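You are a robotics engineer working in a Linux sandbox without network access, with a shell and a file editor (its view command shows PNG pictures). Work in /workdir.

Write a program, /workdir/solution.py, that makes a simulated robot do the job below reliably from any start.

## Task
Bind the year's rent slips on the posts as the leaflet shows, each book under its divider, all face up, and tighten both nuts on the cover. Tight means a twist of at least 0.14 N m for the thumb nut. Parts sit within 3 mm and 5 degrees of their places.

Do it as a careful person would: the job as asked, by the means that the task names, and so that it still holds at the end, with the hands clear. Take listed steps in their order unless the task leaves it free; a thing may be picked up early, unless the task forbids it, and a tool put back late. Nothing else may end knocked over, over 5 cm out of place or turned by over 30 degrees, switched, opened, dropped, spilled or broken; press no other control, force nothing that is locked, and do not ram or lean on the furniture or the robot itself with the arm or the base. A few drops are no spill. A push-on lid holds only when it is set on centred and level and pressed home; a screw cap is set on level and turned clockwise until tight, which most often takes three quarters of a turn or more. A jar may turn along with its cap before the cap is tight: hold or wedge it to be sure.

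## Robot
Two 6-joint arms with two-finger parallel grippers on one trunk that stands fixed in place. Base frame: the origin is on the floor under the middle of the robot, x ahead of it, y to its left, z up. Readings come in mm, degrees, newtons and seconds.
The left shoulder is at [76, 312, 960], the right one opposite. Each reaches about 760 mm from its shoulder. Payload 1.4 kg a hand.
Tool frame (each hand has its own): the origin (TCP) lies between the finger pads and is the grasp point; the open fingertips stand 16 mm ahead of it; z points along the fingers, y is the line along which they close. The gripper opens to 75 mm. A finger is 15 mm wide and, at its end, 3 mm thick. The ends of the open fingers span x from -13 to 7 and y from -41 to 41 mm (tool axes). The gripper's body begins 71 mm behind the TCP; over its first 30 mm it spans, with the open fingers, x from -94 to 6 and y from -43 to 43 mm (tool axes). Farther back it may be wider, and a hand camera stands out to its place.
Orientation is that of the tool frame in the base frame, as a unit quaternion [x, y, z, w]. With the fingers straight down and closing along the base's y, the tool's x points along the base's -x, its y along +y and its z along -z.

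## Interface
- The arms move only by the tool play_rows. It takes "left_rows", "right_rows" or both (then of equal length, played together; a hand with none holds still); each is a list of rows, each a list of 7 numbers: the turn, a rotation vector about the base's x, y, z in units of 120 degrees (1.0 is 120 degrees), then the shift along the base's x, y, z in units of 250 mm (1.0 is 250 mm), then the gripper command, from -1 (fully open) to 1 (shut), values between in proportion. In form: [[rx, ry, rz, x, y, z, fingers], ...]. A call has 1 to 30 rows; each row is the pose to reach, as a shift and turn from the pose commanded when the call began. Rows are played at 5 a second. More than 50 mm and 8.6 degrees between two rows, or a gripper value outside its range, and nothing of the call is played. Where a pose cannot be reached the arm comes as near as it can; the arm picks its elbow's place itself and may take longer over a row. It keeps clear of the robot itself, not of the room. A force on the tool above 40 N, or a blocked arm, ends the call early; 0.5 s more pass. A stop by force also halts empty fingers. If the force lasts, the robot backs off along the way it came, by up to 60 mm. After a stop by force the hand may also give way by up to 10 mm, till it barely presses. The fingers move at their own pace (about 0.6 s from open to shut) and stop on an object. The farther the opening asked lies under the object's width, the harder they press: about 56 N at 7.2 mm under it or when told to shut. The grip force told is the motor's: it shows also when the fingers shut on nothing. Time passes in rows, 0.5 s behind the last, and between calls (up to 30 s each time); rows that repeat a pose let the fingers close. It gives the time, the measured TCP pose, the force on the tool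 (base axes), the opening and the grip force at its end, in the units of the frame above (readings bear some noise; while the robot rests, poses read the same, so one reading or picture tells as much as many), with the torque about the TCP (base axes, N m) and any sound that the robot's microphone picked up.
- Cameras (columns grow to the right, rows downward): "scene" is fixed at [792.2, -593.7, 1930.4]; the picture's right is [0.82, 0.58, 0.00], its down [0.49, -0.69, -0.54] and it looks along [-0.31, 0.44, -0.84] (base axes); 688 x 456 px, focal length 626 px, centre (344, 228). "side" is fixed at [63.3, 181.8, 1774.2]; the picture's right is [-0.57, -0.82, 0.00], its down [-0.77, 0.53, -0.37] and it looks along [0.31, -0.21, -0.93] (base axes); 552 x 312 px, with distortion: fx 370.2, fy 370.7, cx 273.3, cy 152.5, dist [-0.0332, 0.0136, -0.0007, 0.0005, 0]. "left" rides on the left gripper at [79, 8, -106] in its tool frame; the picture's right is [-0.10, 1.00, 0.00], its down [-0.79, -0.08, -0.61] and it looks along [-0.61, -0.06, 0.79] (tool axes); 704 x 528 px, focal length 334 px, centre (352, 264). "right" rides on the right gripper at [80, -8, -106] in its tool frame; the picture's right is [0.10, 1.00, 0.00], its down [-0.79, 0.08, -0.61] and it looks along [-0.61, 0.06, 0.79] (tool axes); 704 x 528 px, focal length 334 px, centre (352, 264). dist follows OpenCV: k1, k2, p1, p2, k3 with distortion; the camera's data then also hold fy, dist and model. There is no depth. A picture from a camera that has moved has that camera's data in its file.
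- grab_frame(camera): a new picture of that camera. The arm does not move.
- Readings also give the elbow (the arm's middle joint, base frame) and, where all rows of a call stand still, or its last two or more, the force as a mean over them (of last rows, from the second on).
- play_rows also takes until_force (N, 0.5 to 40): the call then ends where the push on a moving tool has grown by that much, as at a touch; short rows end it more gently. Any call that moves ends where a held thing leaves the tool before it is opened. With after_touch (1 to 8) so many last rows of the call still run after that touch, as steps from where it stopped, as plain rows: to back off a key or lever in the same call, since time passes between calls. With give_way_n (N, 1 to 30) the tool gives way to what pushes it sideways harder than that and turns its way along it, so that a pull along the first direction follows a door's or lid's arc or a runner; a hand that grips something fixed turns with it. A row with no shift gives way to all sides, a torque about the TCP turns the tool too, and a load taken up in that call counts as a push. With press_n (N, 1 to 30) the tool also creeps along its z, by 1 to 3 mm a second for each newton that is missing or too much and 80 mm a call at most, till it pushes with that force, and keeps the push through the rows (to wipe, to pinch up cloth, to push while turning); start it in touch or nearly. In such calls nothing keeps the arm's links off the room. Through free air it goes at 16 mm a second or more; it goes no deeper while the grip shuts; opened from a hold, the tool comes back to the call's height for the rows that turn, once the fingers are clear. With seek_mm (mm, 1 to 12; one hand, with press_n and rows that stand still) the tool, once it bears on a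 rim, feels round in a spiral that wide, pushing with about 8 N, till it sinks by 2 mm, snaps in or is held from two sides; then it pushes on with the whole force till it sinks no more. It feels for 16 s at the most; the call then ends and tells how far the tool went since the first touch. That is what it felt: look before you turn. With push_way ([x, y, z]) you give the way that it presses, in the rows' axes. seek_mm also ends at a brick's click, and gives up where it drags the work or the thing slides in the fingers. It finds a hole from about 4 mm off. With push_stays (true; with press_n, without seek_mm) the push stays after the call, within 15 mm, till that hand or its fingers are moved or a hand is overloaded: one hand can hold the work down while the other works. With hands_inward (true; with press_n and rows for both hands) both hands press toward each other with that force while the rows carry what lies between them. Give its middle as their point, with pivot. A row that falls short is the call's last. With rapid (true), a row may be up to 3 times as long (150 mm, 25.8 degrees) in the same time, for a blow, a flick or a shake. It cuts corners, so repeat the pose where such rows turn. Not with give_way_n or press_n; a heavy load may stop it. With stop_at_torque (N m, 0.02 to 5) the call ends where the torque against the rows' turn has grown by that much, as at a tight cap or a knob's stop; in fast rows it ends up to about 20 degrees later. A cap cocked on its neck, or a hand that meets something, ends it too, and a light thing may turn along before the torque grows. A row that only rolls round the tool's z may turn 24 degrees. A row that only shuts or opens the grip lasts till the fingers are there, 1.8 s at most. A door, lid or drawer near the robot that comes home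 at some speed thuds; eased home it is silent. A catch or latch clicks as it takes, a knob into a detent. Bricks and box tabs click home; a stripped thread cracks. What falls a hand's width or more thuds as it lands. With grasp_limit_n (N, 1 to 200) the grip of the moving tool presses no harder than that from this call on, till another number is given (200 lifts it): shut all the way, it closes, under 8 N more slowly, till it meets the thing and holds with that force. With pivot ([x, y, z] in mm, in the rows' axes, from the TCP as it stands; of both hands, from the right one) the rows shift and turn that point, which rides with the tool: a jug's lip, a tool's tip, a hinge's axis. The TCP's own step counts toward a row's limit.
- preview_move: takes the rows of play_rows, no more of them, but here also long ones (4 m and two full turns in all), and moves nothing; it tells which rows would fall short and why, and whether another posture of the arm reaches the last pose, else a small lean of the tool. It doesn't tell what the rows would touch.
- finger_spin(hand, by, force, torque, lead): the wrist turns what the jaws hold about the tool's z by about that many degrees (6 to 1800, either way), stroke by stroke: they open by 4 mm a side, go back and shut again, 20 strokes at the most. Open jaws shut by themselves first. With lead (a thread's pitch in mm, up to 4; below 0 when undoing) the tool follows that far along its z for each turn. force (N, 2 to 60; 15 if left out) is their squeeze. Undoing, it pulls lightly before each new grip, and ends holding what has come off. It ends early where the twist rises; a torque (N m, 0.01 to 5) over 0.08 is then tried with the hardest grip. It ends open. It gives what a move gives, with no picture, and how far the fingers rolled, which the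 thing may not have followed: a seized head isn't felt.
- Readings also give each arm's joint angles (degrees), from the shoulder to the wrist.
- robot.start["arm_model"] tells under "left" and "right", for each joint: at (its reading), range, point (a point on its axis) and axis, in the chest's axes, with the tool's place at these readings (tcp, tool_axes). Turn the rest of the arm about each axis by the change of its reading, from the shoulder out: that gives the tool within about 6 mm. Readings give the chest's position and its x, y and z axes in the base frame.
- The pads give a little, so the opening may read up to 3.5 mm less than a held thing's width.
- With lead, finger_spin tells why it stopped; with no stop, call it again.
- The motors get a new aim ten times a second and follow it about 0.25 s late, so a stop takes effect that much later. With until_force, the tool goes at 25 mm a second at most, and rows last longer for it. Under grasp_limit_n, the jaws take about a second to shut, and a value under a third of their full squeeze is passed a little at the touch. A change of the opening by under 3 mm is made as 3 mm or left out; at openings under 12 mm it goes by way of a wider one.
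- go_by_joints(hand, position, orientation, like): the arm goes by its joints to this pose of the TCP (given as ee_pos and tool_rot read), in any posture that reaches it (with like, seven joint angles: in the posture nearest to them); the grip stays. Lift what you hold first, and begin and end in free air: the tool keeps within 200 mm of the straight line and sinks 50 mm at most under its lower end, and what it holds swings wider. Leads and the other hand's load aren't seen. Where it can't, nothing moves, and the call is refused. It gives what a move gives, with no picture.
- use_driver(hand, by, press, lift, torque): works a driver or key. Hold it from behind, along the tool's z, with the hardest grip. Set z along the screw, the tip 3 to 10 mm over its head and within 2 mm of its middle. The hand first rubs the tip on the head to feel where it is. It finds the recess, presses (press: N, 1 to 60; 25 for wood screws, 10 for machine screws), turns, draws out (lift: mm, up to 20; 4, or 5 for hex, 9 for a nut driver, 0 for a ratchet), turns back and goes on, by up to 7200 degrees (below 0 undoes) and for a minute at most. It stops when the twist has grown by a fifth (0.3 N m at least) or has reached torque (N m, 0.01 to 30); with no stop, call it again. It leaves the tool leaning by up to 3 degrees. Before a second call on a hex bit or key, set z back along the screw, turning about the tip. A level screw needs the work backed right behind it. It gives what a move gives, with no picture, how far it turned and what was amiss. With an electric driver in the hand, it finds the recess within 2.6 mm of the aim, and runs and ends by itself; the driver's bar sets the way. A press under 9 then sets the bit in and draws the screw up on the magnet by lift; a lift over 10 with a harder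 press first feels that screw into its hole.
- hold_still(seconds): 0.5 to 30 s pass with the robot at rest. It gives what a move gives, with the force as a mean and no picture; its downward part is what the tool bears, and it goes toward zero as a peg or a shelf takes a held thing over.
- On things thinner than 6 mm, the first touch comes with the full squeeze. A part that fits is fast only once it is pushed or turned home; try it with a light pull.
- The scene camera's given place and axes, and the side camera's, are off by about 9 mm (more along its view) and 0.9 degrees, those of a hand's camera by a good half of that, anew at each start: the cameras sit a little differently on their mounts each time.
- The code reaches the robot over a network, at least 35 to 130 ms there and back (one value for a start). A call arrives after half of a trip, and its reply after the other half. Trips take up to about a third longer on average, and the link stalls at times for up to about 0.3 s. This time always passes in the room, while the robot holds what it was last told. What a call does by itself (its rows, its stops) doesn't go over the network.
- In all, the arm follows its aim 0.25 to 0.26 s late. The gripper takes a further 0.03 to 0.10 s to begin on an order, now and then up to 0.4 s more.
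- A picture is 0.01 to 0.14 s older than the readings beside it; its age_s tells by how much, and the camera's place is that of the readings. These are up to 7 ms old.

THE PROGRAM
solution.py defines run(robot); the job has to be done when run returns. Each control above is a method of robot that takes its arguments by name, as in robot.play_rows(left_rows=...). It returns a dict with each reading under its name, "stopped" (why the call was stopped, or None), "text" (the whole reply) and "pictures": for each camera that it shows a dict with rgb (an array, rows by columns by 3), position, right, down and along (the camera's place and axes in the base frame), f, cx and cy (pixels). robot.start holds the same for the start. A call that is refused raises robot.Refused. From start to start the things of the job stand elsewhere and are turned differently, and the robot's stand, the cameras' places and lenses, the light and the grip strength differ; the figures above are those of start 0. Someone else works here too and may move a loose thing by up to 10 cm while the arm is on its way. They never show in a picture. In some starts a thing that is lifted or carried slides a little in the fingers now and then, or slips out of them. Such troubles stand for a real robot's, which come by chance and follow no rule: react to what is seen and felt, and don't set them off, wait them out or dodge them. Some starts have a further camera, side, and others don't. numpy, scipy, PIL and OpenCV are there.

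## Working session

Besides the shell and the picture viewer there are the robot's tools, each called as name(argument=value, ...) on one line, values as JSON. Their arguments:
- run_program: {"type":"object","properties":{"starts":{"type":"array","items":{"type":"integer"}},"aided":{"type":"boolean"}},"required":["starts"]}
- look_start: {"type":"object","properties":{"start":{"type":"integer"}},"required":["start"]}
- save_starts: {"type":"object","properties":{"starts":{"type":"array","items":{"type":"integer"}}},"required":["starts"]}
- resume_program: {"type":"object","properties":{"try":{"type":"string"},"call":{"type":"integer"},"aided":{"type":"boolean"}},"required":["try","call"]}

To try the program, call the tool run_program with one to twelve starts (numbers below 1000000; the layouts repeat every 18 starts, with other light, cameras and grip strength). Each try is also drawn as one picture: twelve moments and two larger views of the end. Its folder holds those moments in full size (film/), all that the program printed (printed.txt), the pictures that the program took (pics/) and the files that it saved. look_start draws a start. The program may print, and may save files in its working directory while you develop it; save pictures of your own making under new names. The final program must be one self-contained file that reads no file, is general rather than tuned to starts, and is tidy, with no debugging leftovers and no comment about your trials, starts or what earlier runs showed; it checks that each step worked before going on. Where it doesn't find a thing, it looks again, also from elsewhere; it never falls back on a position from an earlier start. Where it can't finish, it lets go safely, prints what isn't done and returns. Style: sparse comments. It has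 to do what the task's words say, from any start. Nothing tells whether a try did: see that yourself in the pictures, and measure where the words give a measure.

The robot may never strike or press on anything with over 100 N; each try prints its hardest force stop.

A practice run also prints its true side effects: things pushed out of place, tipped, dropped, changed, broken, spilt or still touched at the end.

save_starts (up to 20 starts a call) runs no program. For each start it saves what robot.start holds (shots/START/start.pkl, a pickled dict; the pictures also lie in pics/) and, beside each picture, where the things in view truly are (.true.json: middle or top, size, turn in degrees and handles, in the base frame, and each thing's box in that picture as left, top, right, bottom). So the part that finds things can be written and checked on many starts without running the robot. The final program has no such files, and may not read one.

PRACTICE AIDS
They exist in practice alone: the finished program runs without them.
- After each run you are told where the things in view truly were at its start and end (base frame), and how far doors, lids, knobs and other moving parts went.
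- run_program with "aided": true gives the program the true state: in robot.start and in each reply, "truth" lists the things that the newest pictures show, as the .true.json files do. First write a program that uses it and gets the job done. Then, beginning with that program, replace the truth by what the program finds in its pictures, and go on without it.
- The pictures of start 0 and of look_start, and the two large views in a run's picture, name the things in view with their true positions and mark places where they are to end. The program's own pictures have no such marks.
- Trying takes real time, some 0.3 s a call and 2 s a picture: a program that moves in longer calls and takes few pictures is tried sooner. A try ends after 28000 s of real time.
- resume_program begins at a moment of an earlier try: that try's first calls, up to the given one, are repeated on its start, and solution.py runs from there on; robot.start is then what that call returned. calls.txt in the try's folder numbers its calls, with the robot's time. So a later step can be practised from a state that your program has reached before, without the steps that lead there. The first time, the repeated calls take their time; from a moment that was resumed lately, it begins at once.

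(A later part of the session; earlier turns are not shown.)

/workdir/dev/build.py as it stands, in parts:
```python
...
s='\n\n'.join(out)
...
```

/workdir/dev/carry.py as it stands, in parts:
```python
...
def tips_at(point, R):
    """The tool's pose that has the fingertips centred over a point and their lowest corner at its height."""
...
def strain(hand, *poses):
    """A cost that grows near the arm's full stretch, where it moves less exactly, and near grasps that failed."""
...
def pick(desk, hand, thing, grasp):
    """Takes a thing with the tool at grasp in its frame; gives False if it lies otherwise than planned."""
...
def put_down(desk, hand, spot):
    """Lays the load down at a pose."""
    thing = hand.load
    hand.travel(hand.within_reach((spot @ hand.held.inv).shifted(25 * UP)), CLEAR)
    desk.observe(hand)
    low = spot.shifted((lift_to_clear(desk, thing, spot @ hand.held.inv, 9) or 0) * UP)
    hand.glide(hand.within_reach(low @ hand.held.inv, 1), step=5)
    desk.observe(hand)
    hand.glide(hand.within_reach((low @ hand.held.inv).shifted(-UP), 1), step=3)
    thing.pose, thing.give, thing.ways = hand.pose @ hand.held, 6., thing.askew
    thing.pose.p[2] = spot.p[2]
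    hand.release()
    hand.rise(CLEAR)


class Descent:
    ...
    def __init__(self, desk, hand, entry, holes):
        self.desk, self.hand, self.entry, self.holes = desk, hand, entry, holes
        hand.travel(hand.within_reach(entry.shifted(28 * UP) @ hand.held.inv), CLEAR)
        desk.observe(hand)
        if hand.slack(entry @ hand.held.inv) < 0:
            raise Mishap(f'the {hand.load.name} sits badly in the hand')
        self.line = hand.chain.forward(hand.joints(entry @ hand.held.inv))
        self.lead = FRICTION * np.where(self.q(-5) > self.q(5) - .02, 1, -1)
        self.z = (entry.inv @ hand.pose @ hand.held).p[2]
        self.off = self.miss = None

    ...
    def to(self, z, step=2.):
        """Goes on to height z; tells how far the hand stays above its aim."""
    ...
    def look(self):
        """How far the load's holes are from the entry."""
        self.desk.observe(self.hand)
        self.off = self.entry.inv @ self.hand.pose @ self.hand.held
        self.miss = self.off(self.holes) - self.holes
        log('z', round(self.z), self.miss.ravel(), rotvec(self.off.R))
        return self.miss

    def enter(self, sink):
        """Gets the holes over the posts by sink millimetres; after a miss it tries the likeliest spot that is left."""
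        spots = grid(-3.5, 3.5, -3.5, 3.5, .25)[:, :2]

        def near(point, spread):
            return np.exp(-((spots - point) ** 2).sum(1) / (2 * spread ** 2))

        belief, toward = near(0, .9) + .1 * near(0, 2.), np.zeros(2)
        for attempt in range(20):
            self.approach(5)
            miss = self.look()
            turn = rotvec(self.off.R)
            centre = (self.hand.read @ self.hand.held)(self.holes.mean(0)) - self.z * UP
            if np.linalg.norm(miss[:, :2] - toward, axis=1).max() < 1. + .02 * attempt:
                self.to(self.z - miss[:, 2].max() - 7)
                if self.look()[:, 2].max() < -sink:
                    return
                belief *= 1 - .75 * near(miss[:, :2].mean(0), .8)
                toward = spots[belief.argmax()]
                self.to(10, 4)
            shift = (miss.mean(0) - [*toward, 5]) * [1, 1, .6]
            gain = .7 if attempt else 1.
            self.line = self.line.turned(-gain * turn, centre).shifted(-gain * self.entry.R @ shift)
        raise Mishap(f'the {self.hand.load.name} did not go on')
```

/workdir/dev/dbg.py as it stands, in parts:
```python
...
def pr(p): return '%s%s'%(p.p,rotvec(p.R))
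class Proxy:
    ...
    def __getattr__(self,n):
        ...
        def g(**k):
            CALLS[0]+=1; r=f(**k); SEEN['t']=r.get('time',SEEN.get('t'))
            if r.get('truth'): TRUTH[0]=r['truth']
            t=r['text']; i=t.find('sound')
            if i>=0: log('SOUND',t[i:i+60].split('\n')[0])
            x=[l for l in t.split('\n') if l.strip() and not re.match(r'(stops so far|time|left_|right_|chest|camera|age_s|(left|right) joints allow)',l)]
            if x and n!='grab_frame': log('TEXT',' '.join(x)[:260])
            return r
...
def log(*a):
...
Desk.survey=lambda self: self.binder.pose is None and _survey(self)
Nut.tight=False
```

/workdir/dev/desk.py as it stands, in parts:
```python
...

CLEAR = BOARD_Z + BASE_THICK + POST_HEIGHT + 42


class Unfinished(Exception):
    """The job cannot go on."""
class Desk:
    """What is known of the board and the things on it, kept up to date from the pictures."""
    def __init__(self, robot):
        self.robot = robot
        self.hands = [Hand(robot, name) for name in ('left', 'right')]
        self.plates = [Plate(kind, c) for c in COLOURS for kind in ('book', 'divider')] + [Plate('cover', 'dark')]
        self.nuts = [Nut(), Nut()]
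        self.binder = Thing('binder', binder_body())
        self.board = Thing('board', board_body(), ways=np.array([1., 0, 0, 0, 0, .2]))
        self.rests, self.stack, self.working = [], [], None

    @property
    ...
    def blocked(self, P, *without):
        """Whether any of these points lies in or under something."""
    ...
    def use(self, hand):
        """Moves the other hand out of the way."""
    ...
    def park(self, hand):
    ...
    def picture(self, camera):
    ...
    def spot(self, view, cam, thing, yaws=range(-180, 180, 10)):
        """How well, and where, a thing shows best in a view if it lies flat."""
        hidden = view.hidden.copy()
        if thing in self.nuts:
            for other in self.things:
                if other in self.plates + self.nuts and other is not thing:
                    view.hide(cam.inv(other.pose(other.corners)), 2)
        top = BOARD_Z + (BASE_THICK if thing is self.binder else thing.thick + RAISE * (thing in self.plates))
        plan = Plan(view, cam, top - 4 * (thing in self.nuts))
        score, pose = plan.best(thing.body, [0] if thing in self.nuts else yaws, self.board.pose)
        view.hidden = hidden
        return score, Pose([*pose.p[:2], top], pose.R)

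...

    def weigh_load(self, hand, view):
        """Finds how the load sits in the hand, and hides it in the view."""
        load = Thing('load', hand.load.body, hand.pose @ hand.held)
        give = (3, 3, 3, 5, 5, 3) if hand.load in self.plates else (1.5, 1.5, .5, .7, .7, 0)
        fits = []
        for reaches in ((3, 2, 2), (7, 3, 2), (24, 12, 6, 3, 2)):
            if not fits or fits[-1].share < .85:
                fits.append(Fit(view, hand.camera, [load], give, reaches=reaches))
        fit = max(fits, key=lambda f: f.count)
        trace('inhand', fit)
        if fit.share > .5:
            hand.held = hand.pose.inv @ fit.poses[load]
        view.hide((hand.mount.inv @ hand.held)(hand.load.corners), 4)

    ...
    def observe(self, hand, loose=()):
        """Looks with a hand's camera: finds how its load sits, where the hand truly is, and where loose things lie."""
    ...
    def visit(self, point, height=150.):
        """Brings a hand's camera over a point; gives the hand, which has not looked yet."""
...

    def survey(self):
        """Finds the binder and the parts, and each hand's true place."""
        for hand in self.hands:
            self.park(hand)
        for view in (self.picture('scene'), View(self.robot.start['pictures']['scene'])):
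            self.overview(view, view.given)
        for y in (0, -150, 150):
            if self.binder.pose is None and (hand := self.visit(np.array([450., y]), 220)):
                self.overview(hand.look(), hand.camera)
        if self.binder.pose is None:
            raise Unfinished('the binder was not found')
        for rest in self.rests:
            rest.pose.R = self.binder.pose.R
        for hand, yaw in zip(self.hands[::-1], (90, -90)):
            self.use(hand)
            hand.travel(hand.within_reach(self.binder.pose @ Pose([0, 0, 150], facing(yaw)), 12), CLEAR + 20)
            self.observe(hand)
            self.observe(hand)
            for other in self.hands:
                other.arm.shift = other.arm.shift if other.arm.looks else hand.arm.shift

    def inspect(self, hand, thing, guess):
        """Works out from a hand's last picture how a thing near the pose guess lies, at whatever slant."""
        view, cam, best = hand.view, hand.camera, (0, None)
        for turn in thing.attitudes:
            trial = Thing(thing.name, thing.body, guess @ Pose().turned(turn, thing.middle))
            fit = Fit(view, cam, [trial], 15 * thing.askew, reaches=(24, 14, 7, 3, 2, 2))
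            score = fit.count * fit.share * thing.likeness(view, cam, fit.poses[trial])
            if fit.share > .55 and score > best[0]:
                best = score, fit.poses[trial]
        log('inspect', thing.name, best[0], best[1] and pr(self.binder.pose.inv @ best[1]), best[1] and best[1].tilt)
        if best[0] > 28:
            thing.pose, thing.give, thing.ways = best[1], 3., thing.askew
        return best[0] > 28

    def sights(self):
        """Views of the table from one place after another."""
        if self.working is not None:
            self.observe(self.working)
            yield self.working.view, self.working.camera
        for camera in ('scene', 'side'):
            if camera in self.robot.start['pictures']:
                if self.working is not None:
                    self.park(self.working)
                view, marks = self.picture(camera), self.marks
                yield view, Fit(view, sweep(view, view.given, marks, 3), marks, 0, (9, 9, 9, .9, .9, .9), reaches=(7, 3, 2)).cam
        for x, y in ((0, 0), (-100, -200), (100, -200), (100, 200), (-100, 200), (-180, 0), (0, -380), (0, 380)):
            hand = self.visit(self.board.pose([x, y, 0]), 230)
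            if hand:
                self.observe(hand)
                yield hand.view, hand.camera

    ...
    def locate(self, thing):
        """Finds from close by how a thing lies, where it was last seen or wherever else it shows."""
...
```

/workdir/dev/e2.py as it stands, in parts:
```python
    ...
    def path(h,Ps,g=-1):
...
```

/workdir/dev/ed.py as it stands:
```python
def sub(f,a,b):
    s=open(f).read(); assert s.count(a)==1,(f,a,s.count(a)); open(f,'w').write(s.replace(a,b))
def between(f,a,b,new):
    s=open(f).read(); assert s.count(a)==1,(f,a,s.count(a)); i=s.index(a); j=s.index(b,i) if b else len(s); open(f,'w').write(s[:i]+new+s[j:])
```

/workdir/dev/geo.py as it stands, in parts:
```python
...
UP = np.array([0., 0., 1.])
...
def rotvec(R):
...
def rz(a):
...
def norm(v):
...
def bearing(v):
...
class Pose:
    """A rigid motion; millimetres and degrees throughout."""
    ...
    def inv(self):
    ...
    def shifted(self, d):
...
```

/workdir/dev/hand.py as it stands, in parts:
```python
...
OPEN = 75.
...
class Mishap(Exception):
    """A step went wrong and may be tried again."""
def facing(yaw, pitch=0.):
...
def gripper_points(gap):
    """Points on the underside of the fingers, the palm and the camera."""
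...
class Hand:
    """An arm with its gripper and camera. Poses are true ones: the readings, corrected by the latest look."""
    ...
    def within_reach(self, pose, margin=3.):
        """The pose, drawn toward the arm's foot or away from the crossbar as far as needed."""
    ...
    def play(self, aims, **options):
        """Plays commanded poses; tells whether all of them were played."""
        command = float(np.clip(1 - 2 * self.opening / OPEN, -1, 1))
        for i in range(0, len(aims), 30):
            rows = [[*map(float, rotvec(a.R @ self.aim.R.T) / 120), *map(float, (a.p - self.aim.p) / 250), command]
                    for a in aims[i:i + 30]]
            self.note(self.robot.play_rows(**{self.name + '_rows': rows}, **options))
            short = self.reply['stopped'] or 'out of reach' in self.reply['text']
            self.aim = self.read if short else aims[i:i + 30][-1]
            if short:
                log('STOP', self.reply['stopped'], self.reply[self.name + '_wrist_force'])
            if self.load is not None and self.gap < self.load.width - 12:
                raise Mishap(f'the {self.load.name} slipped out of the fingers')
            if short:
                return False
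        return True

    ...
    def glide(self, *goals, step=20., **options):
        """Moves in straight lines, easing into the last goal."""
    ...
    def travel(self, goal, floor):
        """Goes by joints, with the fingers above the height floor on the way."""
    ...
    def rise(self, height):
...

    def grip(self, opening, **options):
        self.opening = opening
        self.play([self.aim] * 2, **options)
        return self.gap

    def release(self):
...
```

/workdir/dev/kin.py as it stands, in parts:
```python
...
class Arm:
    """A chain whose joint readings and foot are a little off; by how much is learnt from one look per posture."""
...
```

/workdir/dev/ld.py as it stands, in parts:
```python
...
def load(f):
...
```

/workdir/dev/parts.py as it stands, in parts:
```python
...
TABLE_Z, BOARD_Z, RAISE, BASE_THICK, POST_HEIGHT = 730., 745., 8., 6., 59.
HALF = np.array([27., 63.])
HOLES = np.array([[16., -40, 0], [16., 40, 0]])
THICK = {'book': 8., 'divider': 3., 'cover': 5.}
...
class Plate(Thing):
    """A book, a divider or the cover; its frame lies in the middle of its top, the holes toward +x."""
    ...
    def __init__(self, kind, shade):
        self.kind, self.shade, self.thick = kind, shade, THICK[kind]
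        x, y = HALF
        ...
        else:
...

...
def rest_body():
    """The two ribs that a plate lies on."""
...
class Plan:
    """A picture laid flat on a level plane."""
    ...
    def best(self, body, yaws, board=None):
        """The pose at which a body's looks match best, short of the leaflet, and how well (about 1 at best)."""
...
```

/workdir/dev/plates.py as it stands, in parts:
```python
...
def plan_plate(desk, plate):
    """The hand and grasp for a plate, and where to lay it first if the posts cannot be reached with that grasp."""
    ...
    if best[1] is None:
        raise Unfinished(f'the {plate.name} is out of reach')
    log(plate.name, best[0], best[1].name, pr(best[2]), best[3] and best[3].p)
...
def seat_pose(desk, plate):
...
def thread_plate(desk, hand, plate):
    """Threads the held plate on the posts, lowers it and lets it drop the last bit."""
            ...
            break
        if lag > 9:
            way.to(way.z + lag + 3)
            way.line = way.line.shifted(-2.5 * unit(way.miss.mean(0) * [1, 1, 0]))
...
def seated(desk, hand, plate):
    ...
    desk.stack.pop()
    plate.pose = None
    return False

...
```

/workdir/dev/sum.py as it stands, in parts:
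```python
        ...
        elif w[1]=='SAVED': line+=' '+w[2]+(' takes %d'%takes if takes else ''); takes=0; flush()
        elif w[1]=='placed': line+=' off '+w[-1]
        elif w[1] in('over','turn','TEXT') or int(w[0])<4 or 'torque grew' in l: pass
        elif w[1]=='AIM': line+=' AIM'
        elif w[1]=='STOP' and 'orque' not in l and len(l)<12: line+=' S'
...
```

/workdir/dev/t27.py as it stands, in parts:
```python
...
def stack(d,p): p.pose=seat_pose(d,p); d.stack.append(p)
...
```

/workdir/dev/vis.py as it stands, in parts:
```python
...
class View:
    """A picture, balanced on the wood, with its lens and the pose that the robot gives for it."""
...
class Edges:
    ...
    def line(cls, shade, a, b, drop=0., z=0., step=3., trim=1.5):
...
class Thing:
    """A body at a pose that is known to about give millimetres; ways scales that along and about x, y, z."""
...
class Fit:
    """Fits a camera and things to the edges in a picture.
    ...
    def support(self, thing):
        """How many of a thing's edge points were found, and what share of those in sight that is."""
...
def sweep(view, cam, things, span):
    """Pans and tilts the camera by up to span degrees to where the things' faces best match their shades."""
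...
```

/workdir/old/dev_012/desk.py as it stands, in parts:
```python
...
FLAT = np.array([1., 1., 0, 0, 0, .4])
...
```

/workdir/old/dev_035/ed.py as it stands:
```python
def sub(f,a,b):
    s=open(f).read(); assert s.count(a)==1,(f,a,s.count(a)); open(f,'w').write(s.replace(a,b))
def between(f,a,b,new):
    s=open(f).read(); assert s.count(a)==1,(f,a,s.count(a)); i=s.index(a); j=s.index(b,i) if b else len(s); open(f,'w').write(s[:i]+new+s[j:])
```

View /workdir/pics/a.png

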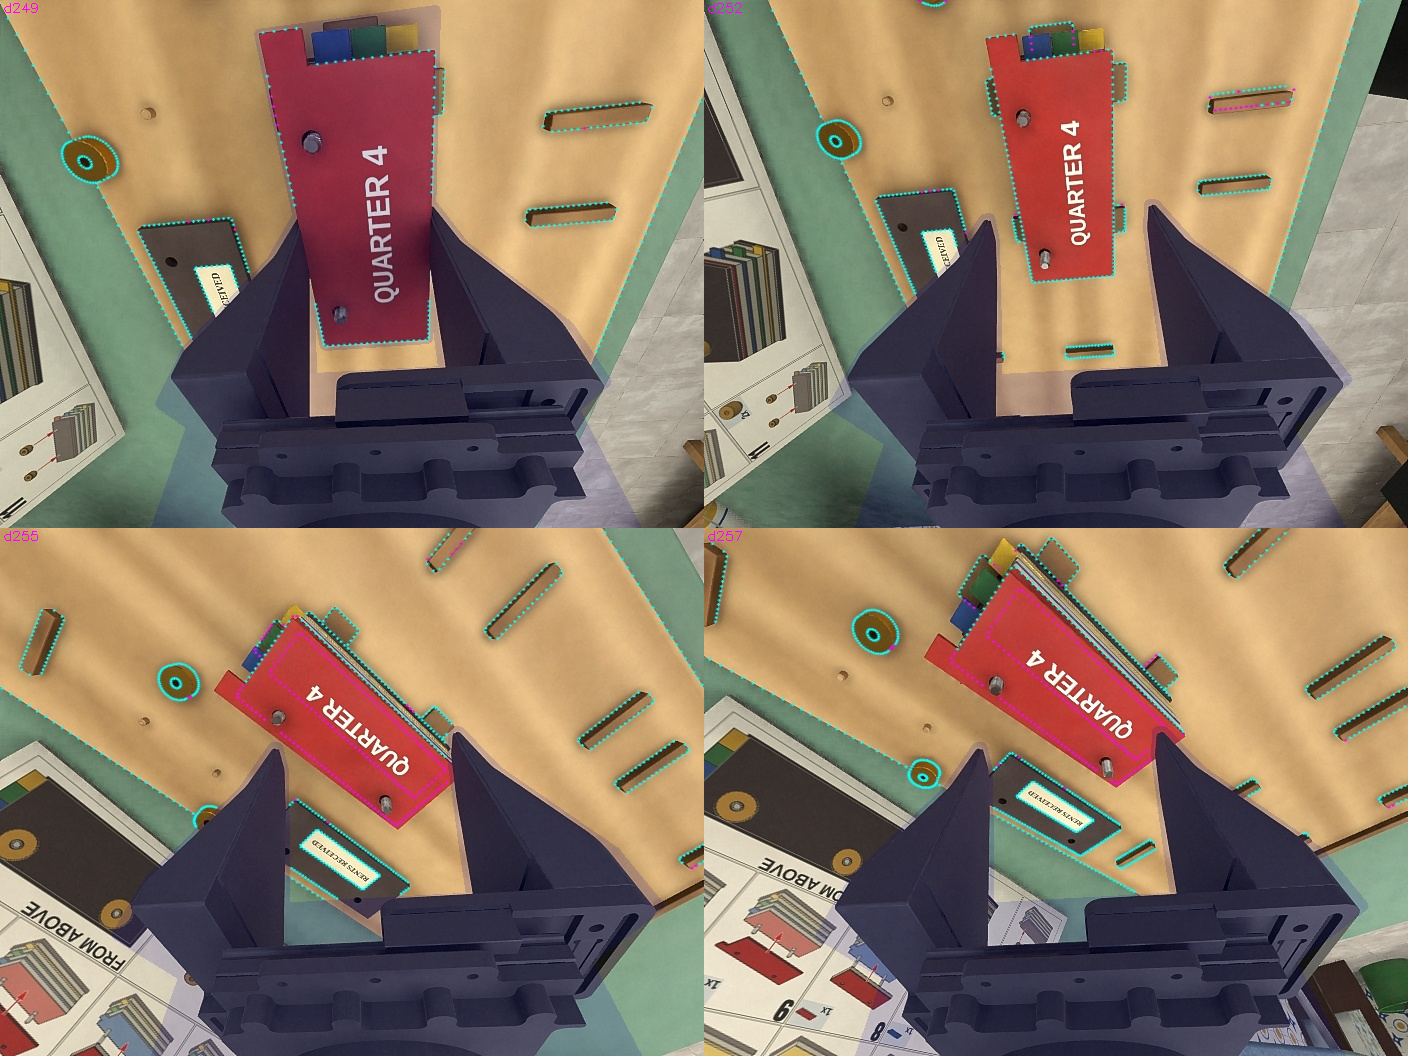

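```bash
cd /workdir && awk '$1>=165 && $1<=203' runs/035_start11/log.txt | grep -v '  see' | cut -c1-200; echo;  awk '$1>=245 && $1<=320' runs/035_start10/log.txt | grep -v '  see' | cut -c1-200; awk '$1>=160 && $1<=176 || $1>=22 && $1<=39' runs/035_start10/log.txt | grep -v '  see' | cut -c1-200
```

```text
165 pick red book [ 0.7 -2. ] -1.01 False (203 1.00)
172 z 5 [-1.8 -0.8  2.8 -1.8 -0.8  2.3] [-0.3  0.7 -0. ]
174 z 5 [-0.4 -0.5  3.4 -0.6 -0.5  3.7] [ 0.2  0.1  0.1]
176 z -6 [-0.9  0.6 -6.5 -1.2  0.6 -6.2] [ 0.2  0.   0.2]
178 z -17 [ -0.6   0.7 -11.8  -0.8   0.7 -11.6] [ 0.1 -0.1  0.2]
180 z -23 [ -0.2   0.7 -11.9  -0.4   0.7 -11.9] [ 0.  -0.2  0.2]
182 z -29 [  0.1   0.7 -12.   -0.1   0.7 -12. ] [ 0.  -0.4  0.1]
184 z -11 [  0.5   0.7 -11.    0.3   0.7 -11.1] [-0.  -0.4  0.1]
186 z -18 [  0.6   0.6 -11.8   0.4   0.6 -11.8] [-0.  -0.5  0.1]
188 z -24 [  0.7   0.6 -12.    0.5   0.6 -12. ] [-0.  -0.7  0.1]
190 z -11 [  0.6   0.6 -11.5   0.5   0.6 -11.5] [-0.  -0.7  0.1]
192 z -17 [  0.8   0.6 -12.    0.6   0.6 -12. ] [-0.  -0.8  0.1]
194 z -23 [  0.9   0.7 -12.    0.7   0.7 -12.1] [-0.  -0.9  0.1]
196 z -29 [  0.8   0.7 -12.1   0.7   0.7 -12.2] [-0.  -1.2  0.1]
198 z -12 [ -0.4   0.2 -11.5  -0.6   0.2 -11.7] [-0.2 -0.9  0.1]
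200 z -18 [ -0.7  -0.6 -17.5  -0.8  -0.6 -17.6] [-0.1 -1.5  0.1]
203 placed red book (210 1.00) [-0.2 -0.2  0.2][ 0.1 -0.1  0.1] 0.59
203 SAVED t=268
203 red divider 12.36 right [-0.  -3.   7.8][-122.   122.    10.7] None

245 pick cover [ 2.6  1.2] -1.22 False (171 0.96)
252 z 5 [ 0.6 -3.6  1.9  0.7 -3.6  2. ] [ 0.   0.4 -0.1]
254 z 5 [-0.6 -0.4  4.4 -0.7 -0.4  4. ] [-0.3 -0.   0.1]
256 z -6 [ 0.8  0.4 -0.5  0.8  0.4 -1.6] [-0.8 -0.5  0. ]
259 z 5 [ 0.1  0.   4.6  0.3  0.   4. ] [-0.4 -0.2 -0.2]
261 z -7 [ 1.   0.6 -0.3  1.4  0.6 -1.3] [-0.7 -0.4 -0.3]
264 z 5 [ 0.5  0.6  4.4  0.5  0.6  3.3] [-0.8 -0.1 -0. ]
266 z -6 [ 1.4  1.1 -0.5  1.4  1.1 -1.6] [-0.8 -0.3 -0. ]
269 z 5 [ 0.5 -1.1  4.7  0.7 -1.1  4.1] [-0.4 -0.  -0.1]
271 z -7 [ 2.7 -0.1 -0.4  2.9 -0.1 -1.4] [-0.7 -0.6 -0.2]
274 z 5 [-1.4  0.5  4.6 -1.4  0.5  3.7] [-0.7  0.   0. ]
276 z -7 [-0.2  1.2 -0.4 -0.1  1.2 -1.4] [-0.7 -0.2 -0.1]
279 z 5 [-0.3  1.5  5.9 -0.4  1.5  5.1] [-0.6  0.1  0.1]
281 z -8 [ 1.3  2.3 -0.4  1.2  2.3 -1.5] [-0.8 -0.3  0.1]
284 z 5 [ 0.3  1.2  5.2  0.1  1.2  4.7] [-0.3 -0.1  0.2]
286 z 5 [ 0.9  0.3  5.5  0.9  0.3  5.7] [ 0.1 -0.1 -0. ]
288 z -8 [ 3.2  1.7 -0.6  3.4  1.7 -0.9] [-0.2 -0.3 -0.2]
291 z 5 [ 0.5 -1.4  6.3  0.7 -1.4  4.9] [-1.  -0.1 -0.2]
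293 z 5 [ 0.3 -1.4  5.2  0.4 -1.4  5. ] [-0.1  0.2 -0.1]
295 z -7 [ 1.  -0.9 -0.5  1.2 -0.9 -1.1] [-0.5  0.1 -0.1]
298 z 5 [-1.3 -0.6  4.2 -1.6 -0.6  3.3] [-0.7  0.1  0.2]
300 z -6 [ 0.1  0.3 -0.6 -0.2  0.3 -1.7] [-0.8 -0.3  0.2]
303 z 5 [ 0.7 -0.5  5.4  0.6 -0.5  4.7] [-0.6  0.1  0.1]
305 z -7 [ 1.3 -0.1 -0.4  1.3 -0.1 -1.1] [-0.5 -0.1  0.1]
308 z 5 [ 1.3 -3.   4.6  2.2 -3.   5.1] [ 0.3 -0.4 -0.6]
310 z 5 [ 2.1 -0.4  7.1  2.5 -0.4  7.6] [ 0.3 -0.5 -0.3]
312 z 5 [ 0.4  1.   3.5  0.3  1.   3.6] [ 0.   0.2  0.1]
314 z -6 [ 0.4  0.9 -6.2  0.3  0.9 -6.2] [-0.   0.   0.1]
316 z -9 [ 0.8  1.1 -8.3  0.7  1.1 -8.3] [-0.   0.1  0.1]
319 placed cover (170 0.99) [-0.   1.3 -0.7][-0.1 -0.3  0.5] 1.79
319 SAVED t=454
23 z 5 [-3.1  0.9  3.5 -3.3  0.9  3.9] [ 0.2  0.4  0.1]
25 z 5 [ 0.5  0.4  2.8  0.4  0.4  3.2] [ 0.2 -0.1  0.1]
27 z -5 [ 0.5  0.4 -6.7  0.4  0.4 -6.4] [ 0.2 -0.2  0.1]
30 z -37 [  0.8  -0.2 -11.9   0.5  -0.2 -12.1] [-0.1 -1.   0.2]
32 z -13 [ 0.7 -0.2 -7.8  0.5 -0.2 -7.6] [ 0.2 -0.6  0.2]
36 z -55 [ -0.9   1.3 -50.6  -1.1   1.3 -50.6] [-0.  -0.8  0.1]
39 placed yellow book (206 1.00) [-0.3  1.3  0.9][ 0.2 -0.3 -0.2] 1.78
39 SAVED t=59
39 yellow divider 22.20 right [ 0.  -3.8  7.2][-119.3 -119.3  -15.7] None
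161 z 5 [-2.1  0.9  3.3 -2.4  0.9  3.6] [ 0.2  0.3  0.2]
163 z 5 [ 0.1  0.7  4.4  0.3  0.7  4.7] [ 0.1  0.2 -0.2]
165 z -7 [ 0.1  0.2 -6.   0.3  0.2 -5.7] [ 0.2  0.3 -0.2]
167 z -21 [  0.4  -0.1 -15.4   0.5  -0.2 -12.1] [ 2.4 -0.1 -0. ]
169 z -27 [  0.6  -0.2 -15.9   0.5  -0.3 -12.2] [ 2.7 -0.1  0. ]
171 z -14 [  0.7  -0.4 -13.6   0.6  -0.5  -9.3] [ 3.1 -0.2  0.1]
173 z -23 [ -0.8   0.2 -23.1  -0.8   0.1 -18.8] [ 3.1 -0.3  0. ]
176 placed blue divider (85 1.00) [-0.9 -0.1 -0.2][ 0.3 -0.5  0. ] 1.16
176 SAVED t=250
176 red book 22.51 right [ 0.  -2.5  3.4][-122.  -122.   -10.7] None
```

```bash
cd /workdir && grep -h "placed cover\|placed red div" runs/03[25]*/log.txt runs/02[14]*/log.txt runs/01[89]*/log.txt | cut -c1-100; python3 - <<'E'
import sys; sys.path.insert(0,'dev')
from ed import *
sub('dev/desk.py',"""        self.hands = [Hand(robot, name) for name in ('left', 'right')]
""","""        self.hands = [Hand(robot, name) for name in ('left', 'right')]
        self.cameras = [name for name in ('scene', 'side') if name in robot.start['pictures']]
        self.working = None
        self.forget()

    def forget(self):
""")
sub('dev/desk.py',"""        self.rests, self.stack, self.working = [], [], None
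""","""        self.rests, self.stack = [], []
        for hand in self.hands:
            hand.arm = Arm(hand.chain)

    @property
    def missing(self):
        return [t for t in (self.binder, *self.plates, *self.nuts) if t.pose is None]
""")
between('dev/desk.py',"        top = BOARD_Z + (BASE_THICK if","    def weigh_load",'''        tops = [BOARD_Z + (BASE_THICK if thing is self.binder else thing.thick + RAISE * (thing in self.plates))]
        tops += [plate.pose.p[2] + thing.thick for plate in self.stack[-1:]]
        found = []
        for top in tops:
            plan = Plan(view, cam, top - 4 * (thing in self.nuts))
            score, pose = plan.best(thing.body, [0] if thing in self.nuts else yaws, self.board.pose)
            if not found or (np.abs(self.binder.pose.inv(pose.p)[:2]) < HALF).all():
                found.append((score + .1 * len(found), Pose([*pose.p[:2], top], pose.R)))
        view.hidden = hidden
        return max(found, key=lambda f: f[0])

    def overview(self, view, cam):
        """Adds the things that are still missing and show well in a view."""
        found = []
        for thing in self.missing:
            score, pose = self.spot(view, cam, thing, range(-8, 9, 4))
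            log(thing.name, score, pose.p)
            if score > (.45 if thing in self.nuts else .7):
                thing.pose = pose
                found += [thing] * (thing not in self.nuts)
            if self.binder.pose is None:
                return
            self.board.pose = self.binder.pose @ BOARD
        marks, reach = self.marks, int(10 * view.f[0] / (cam.p[2] - BOARD_Z))
        fit = Fit(view, cam, marks, [t.ways * t.give for t in marks], UNSURE, reaches=(max(reach, 5), 4, 3, 2))
        for thing in found:
            log('overview', thing.name, fit.support(thing))
            thing.pose = fit.poses[thing] if fit.support(thing)[1] > .55 else None
            if self.binder.pose is None:
                return self.forget()
            if thing is self.binder:
                thing.give, self.board.pose = 0., thing.pose @ BOARD
            elif thing.pose is not None:
                self.rests.append(Thing('rest', rest_body(), thing.pose.shifted(-thing.thick * UP), 4.))
                self.rests[-1].pose.R = self.binder.pose.R

''')
between('dev/desk.py',"    def survey(self):","    def inspect",'''    def first_sights(self):
        """Views of the table while nothing on it is known."""
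        for camera in self.cameras:
            for view in (View(self.robot.start['pictures'][camera]), self.picture(camera)):
                yield view, view.given
        for y in (0, -150, 150):
            if hand := self.visit(np.array([450., y]), 220):
                yield hand.look(), hand.camera

    def confirm(self, hand, yaw):
        """Finds a hand's true place over the binder; tells whether the binder shows where it is thought to be."""
        self.use(hand)
        hand.travel(hand.within_reach(self.binder.pose @ Pose([0, 0, 150], facing(yaw)), 12), CLEAR + 20)
        self.observe(hand)
        fit = self.observe(hand)
        log('confirm', fit and fit.support(self.binder))
        if not fit or fit.support(self.binder)[1] < .5:
            return False
        for other in self.hands:
            other.arm.shift = other.arm.shift if other.arm.looks else hand.arm.shift
        self.overview(hand.view, hand.camera)
        return True

    def survey(self):
        """Finds the binder and the parts, and each hand's true place."""
        for hand in self.hands:
            self.park(hand)
        for view, cam in self.first_sights():
            self.forget()
            self.overview(view, cam)
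            if self.binder.pose is not None and sum(map(self.confirm, self.hands[::-1], (90, -90))):
                break
        else:
            raise Unfinished('the binder was not found')
        sights = self.sights()
        while self.missing and (sight := next(sights, None)):
            self.overview(*sight)

''')
between('dev/desk.py',"        for camera in ('scene', 'side'):\n            if camera in","        for x, y in ((0, 0)",'''        for camera in self.cameras:
            if self.working is not None:
                self.park(self.working)
            view, marks = self.picture(camera), self.marks
            yield view, Fit(view, sweep(view, view.given, marks, 3), marks, 0, UNSURE, reaches=(7, 3, 2)).cam
''')
sub('dev/desk.py',"POST_HEIGHT + 42\n","POST_HEIGHT + 42\nBOARD = Pose([-8, 0, -BASE_THICK])\nUNSURE = (9, 9, 9, .9, .9, .9)\n")
E
python3 dev/build.py; cat > dev/t36.py <<'E'
from ld import *
L=[]
S.log=lambda *a: L.append(a)
class R:
    def __init__(s,n): s.start=pickle.load(open(f'/workdir/shots/{n}/start.pkl','rb'))
def go(d,view,tag):
    L.clear(); d.forget(); d.overview(view,view.given)
    sup={a[1]:a[2][1] for a in L if a[0]=='overview'}; sc={a[0]:a[1] for a in L if a[0]!='overview'}
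    print(tag,'binder %.2f/%.2f'%(sc['binder'],sup.get('binder',0)),None if d.binder.pose is None else (d.binder.pose.p[:2].round(),round(d.binder.pose.yaw,1)),'min sup %.2f'%min([v for v in sup.values() if v>.55] or [0]),'missing',[(t.name,round(float(sc.get(t.name,0)),2),round(float(sup.get(t.name,0)),2)) for t in d.missing] if d.binder.pose is not None else '')
for n in sorted(int(x) for x in os.listdir('/workdir/shots')):
    d=Desk(R(n))
    for c in d.cameras:
        go(d,View(d.robot.start['pictures'][c]),f'{n} {c}')
        if d.binder.pose is not None and n>4: break
go(Desk(R(12)),View(load('/workdir/runs/035_start12/pics/003_scene.png')),'parked 12')
E
cd dev; time python3 t36.py | cut -c1-220
```

```text
225 placed red divider (119 1.00) [-0.4  0.4  0.4][ 0.1  0.  -0. ] 0.78
244 placed cover (177 0.98) [-0.9  0.1 -0.5][ 0.  0.  0.] 1.04
326 placed red divider (114 0.98) [ 0.2 -0.4 -0.3][ 0.1 -0.3  0.1] 0.77
365 placed cover (169 0.94) [ 0.4  0.5 -0.2][ 0.   1.2  0.1] 1.04
221 placed red divider (117 0.98) [-0.3  0.9 -0.3][-0.2 -0.1 -0. ] 1.17
319 placed cover (170 0.99) [-0.   1.3 -0.7][-0.1 -0.3  0.5] 1.79
235 placed red divider (115 1.00) [-0.2 -0.4 -0.2][-0.1 -0.3  0.1] 0.70
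256 placed cover (156 0.87) [ 0.3  1.7  0.3][-1.5  1.1  0.7] 3.01
252 placed red divider (117 0.98) [ 0.4 -0.2  4. ][-3.6 -0.1  0.1] 8.63
255 placed red divider (119 1.00) [-0.6  0.7 -0. ][ 0.1 -0.3  0.2] 1.14
281 placed cover (179 0.99) [ 0.  -0.  -0.4][-0.1 -0.1  0.2] 0.60
294 placed red divider (110 0.96) [-0.7 -0.4 -0.2][ 0.1 -0.   0.1] 0.89
323 placed cover (157 0.97) [-0.2  0.5 -0.6][-0.2 -0.2  0. ] 1.06
287 placed red divider (111 0.97) [-0.1 -0.1 -0.2][ 0.2 -0.5  0.1] 0.68
327 placed cover (177 0.98) [ 0.4 -0.2 -0.5][ 0.   0.8  0.1] 1.00
246 placed red divider (105 0.91) [-0.2 -0.5  1.3][-0.7  0.1 -0. ] 2.28
268 placed cover (176 0.98) [ 0.   0.5 -0.6][-0.   0.1  0.3] 0.94
220 placed red divider (119 1.00) [-0.   0.5  0.6][-0.8 -0.3  0.2] 1.83
244 placed cover (180 1.00) [ 0.3 -0.6 -0.5][-0.   0.7  0.2] 1.03
349 placed red divider (119 1.00) [ 0.2 -1.   0.1][ 0.   0.2 -0.3] 1.25
389 placed cover (177 0.98) [ 0.4 -0.8 -0.3][ 0.1  0.4 -0.1] 1.07
270 placed red divider (112 1.00) [-0.2  0.7 -0.8][-0.4 -0.2  0.1] 1.56
319 placed cover (172 1.00) [-0.1  0.1 -0.8][ 0.  1. -0.] 1.26
411 placed red divider (118 0.99) [-0.1  0.3 -0. ][ 0.2 -0.2  0.2] 0.64
433 placed cover (174 0.97) [-0.2 -0.1 -0.3][-0.   0.3  0.2] 0.62
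0 scene binder 0.84/0.94 (array([ 438.,   17.]), 0.8) min sup 0.94 missing [('yellow book', 1.04, 0.5), ('green book', 1.02, 0.46), ('blue book', 1.03, 0.54), ('red book', 1.05, 0.54)]
0 side binder 0.89/0.88 (array([ 436.,   34.]), -0.6) min sup 0.65 missing [('green book', 1.04, 0.45), ('blue book', 1.03, 0.44), ('red book', 1.03, 0.53)]
1 scene binder 0.92/0.90 (array([ 525.,   22.]), -1.0) min sup 0.63 missing [('yellow divider', 0.52, 0.0), ('green book', 1.04, 0.54), ('blue book', 0.89, 0.45)]
1 side binder 0.81/0.69 (array([ 522.,   37.]), -1.3) min sup 0.64 missing [('yellow book', 0.86, 0.41), ('green book', 0.91, 0.38), ('green divider', 0.64, 0.0), ('blue book', 0.91, 0.38), ('red book', 0.93, 0.38)]
2 scene binder 0.84/0.95 (array([ 432.,   23.]), -0.4) min sup 0.80 missing [('green book', 1.04, 0.47), ('blue book', 1.01, 0.5), ('red book', 1.04, 0.5)]
2 side binder 0.88/0.70 (array([ 443.,   46.]), 0.4) min sup 0.70 missing [('yellow book', 0.89, 0.5), ('green book', 0.98, 0.39), ('green divider', 0.6, 0.0), ('blue book', 0.98, 0.39), ('red book', 0.93, 0.38)]
3 scene binder 0.89/0.94 (array([ 466., -130.]), -0.5) min sup 0.80 missing [('green book', 1.03, 0.42), ('blue book', 1.05, 0.49), ('red book', 1.04, 0.54)]
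3 side binder 0.89/0.78 (array([ 487., -113.]), -0.6) min sup 0.64 missing [('yellow book', 0.88, 0.4), ('green book', 0.99, 0.42), ('blue book', 1.02, 0.45)]
4 scene binder 0.92/0.92 (array([ 497.,    5.]), -0.2) min sup 0.56 missing [('green book', 1.06, 0.46)]
4 side binder 0.76/0.71 (array([487., -20.]), 0.5) min sup 0.71 missing [('yellow book', 1.05, 0.54), ('green book', 0.98, 0.34), ('blue book', 0.98, 0.31), ('red book', 1.02, 0.4)]
5 scene binder 0.82/0.96 (array([447., -66.]), -0.5) min sup 0.80 missing [('green book', 0.94, 0.36), ('blue book', 0.95, 0.55)]
6 scene binder 0.84/0.98 (array([444., -50.]), -0.9) min sup 0.68 missing [('green book', 1.0, 0.43), ('blue book', 1.02, 0.45)]
7 scene binder 0.88/0.97 (array([ 435., -108.]), 0.5) min sup 0.80 missing [('green book', 1.04, 0.45), ('blue book', 1.03, 0.46), ('red book', 1.03, 0.5)]
8 scene binder 0.84/0.96 (array([506., -65.]), 1.1) min sup 0.93 missing [('green book', 1.06, 0.42), ('blue book', 1.05, 0.35), ('red book', 1.04, 0.5)]
9 scene binder 0.82/0.92 (array([ 413., -152.]), -0.1) min sup 0.65 missing [('green book', 0.96, 0.37), ('blue book', 0.98, 0.53)]
10 scene binder 0.89/0.95 (array([497.,  -1.]), -0.3) min sup 0.83 missing [('green book', 1.08, 0.43), ('blue book', 1.09, 0.53)]
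11 scene binder 0.85/0.92 (array([ 449., -122.]), 0.1) min sup 0.61 missing [('green book', 1.04, 0.44), ('blue book', 1.05, 0.39), ('red book', 1.03, 0.52)]
12 scene binder 0.92/0.80 (array([ 427., -140.]), 0.9) min sup 0.57 missing [('yellow book', 0.89, 0.5), ('blue divider', 0.52, 0.0)]
13 scene binder 0.82/0.63 (array([ 424.,   41.]), -0.9) min sup 0.63 missing [('green divider', 0.46, 0.0), ('blue book', 0.77, 0.45), ('red book', 0.68, 0.0)]
14 scene binder 0.85/0.97 (array([ 489.,   33.]), 0.9) min sup 0.81 missing [('green book', 1.05, 0.5), ('blue book', 1.05, 0.49), ('red book', 1.05, 0.49)]
15 scene binder 0.86/0.86 (array([ 443., -168.]), -1.0) min sup 0.64 missing [('green book', 0.97, 0.44), ('red divider', 0.54, 0.0)]
16 scene binder 0.81/0.98 (array([441., -58.]), -0.7) min sup 0.55 missing [('green book', 1.03, 0.3), ('blue book', 1.03, 0.34)]
17 scene binder 0.85/0.96 (array([ 435.,   39.]), 0.8) min sup 0.60 missing [('green book', 1.03, 0.5), ('blue book', 1.03, 0.51)]
18 scene binder 0.80/0.69 (array([ 421.,   34.]), 0.9) min sup 0.69 missing [('yellow book', 0.64, 0.0), ('green book', 0.93, 0.42), ('blue divider', 0.49, 0.0)]
19 scene binder 0.87/0.95 (array([ 548.,   47.]), -0.3) min sup 0.56 missing []
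20 scene binder 0.77/0.92 (array([ 431.,   52.]), -0.8) min sup 0.57 missing [('yellow book', 1.02, 0.42), ('green book', 0.97, 0.28), ('blue book', 0.98, 0.29)]
21 scene binder 0.89/0.84 (array([ 483., -106.]), -0.2) min sup 0.84 missing [('yellow book', 0.81, 0.47), ('green book', 0.98, 0.43), ('blue book', 1.04, 0.45), ('blue divider', 0.46, 0.0), ('red book', 1.01, 0.51), ('r
22 scene binder 0.83/0.91 (array([491., -11.]), 0.1) min sup 0.91 missing [('green book', 0.98, 0.34), ('blue book', 1.0, 0.52)]
23 scene binder 0.83/0.99 (array([445., -73.]), 0.3) min sup 0.80 missing [('green book', 1.02, 0.45), ('blue book', 1.03, 0.43), ('red book', 1.07, 0.53)]
24 scene binder 0.77/0.85 (array([437., -33.]), 0.5) min sup 0.57 missing [('green book', 1.03, 0.42), ('blue book', 1.01, 0.45), ('red book', 1.0, 0.44)]
25 scene binder 0.81/0.87 (array([ 436., -110.]), -0.8) min sup 0.65 missing [('yellow book', 1.01, 0.52), ('green book', 0.94, 0.35), ('blue book', 0.95, 0.48)]
26 scene binder 0.85/0.93 (array([478., -53.]), 0.9) min sup 0.60 missing [('green book', 1.07, 0.37), ('blue book', 1.07, 0.37)]
27 scene binder 0.80/0.94 (array([ 448., -162.]), -0.2) min sup 0.81 missing [('green book', 1.0, 0.45), ('blue book', 0.99, 0.46), ('red book', 1.05, 0.53)]
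28 scene binder 0.89/0.94 (array([488.,  -7.]), -0.4) min sup 0.75 missing [('green book', 1.04, 0.52), ('blue book', 1.05, 0.54), ('red divider', 0.5, 0.0)]
29 scene binder 0.86/0.98 (array([451., -98.]), 0.9) min sup 0.66 missing [('green book', 1.02, 0.53), ('blue book', 1.03, 0.54)]
30 scene binder 0.88/0.92 (array([ 419., -176.]), -0.7) min sup 0.56 missing [('blue book', 1.04, 0.54)]
31 scene binder 0.86/0.95 (array([ 440.,   49.]), 0.4) min sup 0.58 missing [('green book', 1.03, 0.46), ('blue book', 1.06, 0.5)]
32 scene binder 0.84/0.88 (array([ 493.,   67.]), 0.3) min sup 0.65 missing [('yellow divider', 0.53, 0.0), ('red book', 0.76, 0.51)]
33 scene binder 0.91/0.83 (array([ 427., -175.]), 1.2) min sup 0.61 missing []
34 scene binder 0.88/0.87 (array([427., -76.]), -0.4) min sup 0.70 missing [('yellow book', 0.58, 0.0), ('blue divider', 0.51, 0.0)]
35 scene binder 0.85/0.64 (array([ 450.,   73.]), 0.7) min sup 0.64 missing [('yellow book', 0.57, 0.0), ('green book', 1.01, 0.41), ('blue book', 1.06, 0.44), ('blue divider', 0.46, 0.0), ('red book', 1.03, 0.51), ('red
41 scene binder 0.88/0.85 (array([468., -58.]), -1.4) min sup 0.71 missing [('yellow book', 1.03, 0.48), ('green book', 1.04, 0.44), ('blue book', 1.07, 0.54), ('red divider', 0.63, 0.0)]
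44 scene binder 0.83/0.95 (array([484., -55.]), 0.6) min sup 0.69 missing [('green book', 1.03, 0.34), ('blue book', 1.06, 0.53)]
parked 12 binder 0.77/0.18 None min sup 0.00 missing 
real	0m36.331s
user	0m42.500s
sys	0m0.823s
```

```bash
cd /workdir && python3 - <<'E'
import sys; sys.path.insert(0,'dev')
from ed import *
sub('dev/desk.py',"fit.support(thing)[1] > .55 else None","fit.support(thing)[1] > (.5 if thing is self.binder else .2) else None")
sub('dev/hand.py',"    def grip(self, opening",'''    def rub(self, about, first, strokes):
        """Slides to and fro over a pose while bearing down a little; tells whether the hand sank on the way."""
        height = self.pose.p[2]
        about = Pose([*about.p[:2], height - 4], about.R)
        for i in range(strokes):
            self.glide(about.shifted(rz(first + 140 * i) @ [3., 0, 0]), step=2)
            log('rub', self.pose.p - about.p, self.reply[self.name + '_wrist_force'])
            if self.pose.p[2] < height - 1.8:
                return True
        return False

    def grip(self, opening''')
sub('dev/carry.py',"""        self.desk.observe(self.hand)
        self.off =""","""        self.seen = self.desk.observe(self.hand) is not None
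        self.off =""")
sub('dev/carry.py',"self.off = self.miss = None","self.off, self.miss, self.seen = None, None, False")
sub('dev/carry.py',"    def enter(self, sink):",'''    def rub(self, strokes):
        """Feels for the holes with the load bearing on the posts."""
        miss = self.entry.R @ self.miss.mean(0) * [1, 1, 0]
        return self.hand.rub(self.hand.pose.shifted(-miss / 2), bearing(-miss), strokes)

    def enter(self, sink):''')
between('dev/carry.py',"            turn = rotvec(self.off.R)\n","                belief *= 1",'''            if not self.seen:
                continue
            turn = rotvec(self.off.R)
            centre = (self.hand.read @ self.hand.held)(self.holes.mean(0)) - self.z * UP
            if np.linalg.norm(miss[:, :2] - toward, axis=1).max() < 1. + .02 * attempt:
                self.to(self.z - miss[:, 2].max() - 7)
                if self.look()[:, 2].max() < -sink or self.rub(5) and self.to(self.z) < 9 and self.look()[:, 2].max() < -sink:
                    return
''')
between('dev/plates.py',"        if lag > 9:\n","    hand.release()","        way.rub(8)\n        way.z = way.look()[:, 2].mean() - 3\n")
E
grep -n "goal, lag" -B3 -A12 dev/plates.py
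```

```text
76-    tips = hand.held.inv(np.concatenate([TIPS + [0, side * HALF[0], 0] for side in (-1, 1)]))[:, 2].min()
77-    stop = seat.p[2] - way.entry.p[2] + max(-tips - plate.thick, 0) + 1.5
78-    for _ in range(10):
79:        goal, lag = way.z - way.miss[:, 2].mean() + stop, 0
80-        while way.z > goal and lag < 9:
81-            lag = way.to(max(way.z - 16, goal), 2.5)
82-        if way.look()[:, 2].mean() < stop + 3.5:
83-            break
84-        way.rub(8)
85-        way.z = way.look()[:, 2].mean() - 3
86-    hand.release()
87-    plate.pose, plate.give, plate.ways = seat, 1., FLAT
88-    hand.rise(CLEAR + 10)
89-
90-
91-def seated(desk, hand, plate):
```

```bash
cd /workdir && python3 - <<'E'
import sys; sys.path.insert(0,'dev')
from ed import *
between('dev/carry.py',"    def rub(self, strokes):","    def enter(self, sink):",'''    def rub(self, strokes):
        """Feels for the holes while the load bears on the posts, and goes a little deeper once it sinks."""
        hand, miss = self.hand, self.entry.R @ self.miss.mean(0)
        sank = hand.rub(hand.pose.shifted(-miss / 2), bearing(-miss), strokes)
        off = hand.read.p - self.line.p
        self.z = off[2]
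        if sank:
            self.line = self.line.shifted(off * [1, 1, 0])
            self.to(self.z - 3)
            self.look()

''')
sub('dev/carry.py',"""                if self.look()[:, 2].max() < -sink or self.rub(5) and self.to(self.z) < 9 and self.look()[:, 2].max() < -sink:
""","""                if self.look()[:, 2].max() > -sink:
                    self.rub(5)
                if self.miss[:, 2].max() < -sink:
""")
between('dev/plates.py',"        while way.z > goal and lag < 9:",None,'''        while way.z > goal and lag < 4.5:
            lag = way.to(max(way.z - 12, goal), 2.5)
        if way.look()[:, 2].max() < stop + 4:
            break
        way.rub(8)
    hand.release()
    plate.pose = seat
    hand.rise(CLEAR + 10)


def threaded(desk, plate):
    holes = desk.binder.pose.inv(plate.pose(HOLES)) - HOLES
    return np.abs(holes[:, :2]).max() < 4 and holes[:, 2].max() < POST_HEIGHT + plate.thick


def press_home(desk, plate):
    """Rubs a plate that has caught on the posts with the shut fingers."""
    options = []
    for hand in desk.hands:
        for x in (16, 4, -6):
            for yaw in (90, -90):
                for pitch in range(-35, 11, 5):
                    pose = tips_at(plate.pose([x, 0, 0]), desk.binder.pose.R @ facing(yaw, pitch))
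                    if not desk.blocked(pose(gripper_points(8)) + 3 * UP, plate):
                        cost = abs(x - 16) + .4 * abs(pitch + 5) + 10 * (hand is not desk.working)
                        options.append((cost + 3 * strain(hand, pose, pose.shifted(15 * UP)), hand, pose))
    cost, hand, pose = min(options, key=lambda o: o[0], default=[np.inf] * 3)
    if cost == np.inf:
        plate.pose = None
        raise Mishap(f'the {plate.name} cannot be pressed down')
    log('press', cost, hand.name, pr(pose))
    desk.use(hand)
    hand.opening = 2.
    hand.travel(pose.shifted(15 * UP), CLEAR)
    desk.observe(hand)
    hand.glide(pose.shifted(-4 * UP), step=4)
    hand.rub(pose, 70 * plate.pressed, 8)
    plate.pressed += 1
    hand.opening = OPEN
    hand.rise(CLEAR + 10)


def seated(desk, plate):
    """Checks that the plate lies flat on top of the stack, and adds it to the stack if so."""
    seat = seat_pose(desk, plate)
    plate.pose, plate.give, plate.ways = seat, 1., plate.askew
    desk.stack.append(plate)
    fit = desk.observe(desk.working, [plate])
    off = seat.inv @ plate.pose
    high = off(HOLES)[:, 2]
    log('placed', plate.name, fit and fit.support(plate), pr(off), high)
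    if not fit or fit.support(plate)[1] < .6:
        plate.pose = None
    elif threaded(desk, plate) and max(high.max(), 1.4 * np.ptp(high)) < 2 + .5 * plate.pressed:
        plate.pose, plate.ways = Pose([*plate.pose.p[:2], seat.p[2]], rz(plate.pose.yaw)), FLAT
        return True
    desk.stack.pop()
    return False


def stack_plate(desk, plate):
    """One attempt to get a plate on the stack, or a step nearer to it."""
    if plate.pose is None:
        desk.locate(plate)
    if threaded(desk, plate):
        press_home(desk, plate)
        return seated(desk, plate)
    hand, grasp, spot = plan_plate(desk, plate)
    if not pick(desk, hand, plate, grasp):
        return False
    if spot is not None:
        put_down(desk, hand, spot)
        return False
    thread_plate(desk, hand, plate)
    return seated(desk, plate)
''')
sub('dev/plates.py',"        raise Unfinished(f'the {plate.name} is out of reach')","        plate.pose = None\n        raise Mishap(f'no grasp on the {plate.name} was found')")
sub('dev/parts.py',"self.kind, self.shade, self.thick = kind, shade, THICK[kind]","self.kind, self.shade, self.thick, self.pressed = kind, shade, THICK[kind], 0")
sub('dev/dbg.py',"Nut.tight=False","Nut.tight=False; Plate.pressed=0")
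sub('dev/hand.py',"""            if short:
                log('STOP', self.reply['stopped'], self.reply[self.name + '_wrist_force'])
""","")
sub('dev/dbg.py',"            if r.get('truth')","            if r.get('stopped'): log('STOP',r['stopped'][:60])\n            if r.get('truth')")
sub('dev/sum.py',"line+=' off '+w[-1]","line+=' high '+l[l.rindex('['):]")
sub('dev/sum.py',"        elif w[1]=='AIM'","        elif w[1]=='rub': line+='~'\n        elif w[1]=='AIM'")
sub('dev/sum.py',"or int(w[0])<4","or int(w[0])<12")
E
grep -n "def marks" -A4 dev/desk.py; sed -n 248,254p runs/035_start14/calls.txt
```

```text
47:    def marks(self):
48-        unseen = set(self.stack[:-1] + self.rests) - set(self.free_rests)
49-        return [t for t in self.things if t not in unseen]
50-
51-    def blocked(self, P, *without):
248 376.2 s play_rows
249 376.3 s grab_frame
250 377.5 s play_rows
251 379.3 s play_rows
252 379.5 s grab_frame
253 379.7 s grab_frame
254 383.2 s play_rows
```

```bash
cd /workdir && python3 - <<'E'
import sys; sys.path.insert(0,'dev')
from ed import *
sub('dev/plates.py',"pose(gripper_points(8)) + 3 * UP, plate)","pose(gripper_points(8)) - 3 * UP, plate, *desk.stack)")
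E
cat > dev/e15.py <<'E'
def _sv(self):
    p=self.stack.pop(); p.pose=None
Desk.survey=_sv
def fasten(*a): raise Unfinished('enough')
E
python3 dev/build.py 035_start14:state252 e15
```

```text
(no output)
```

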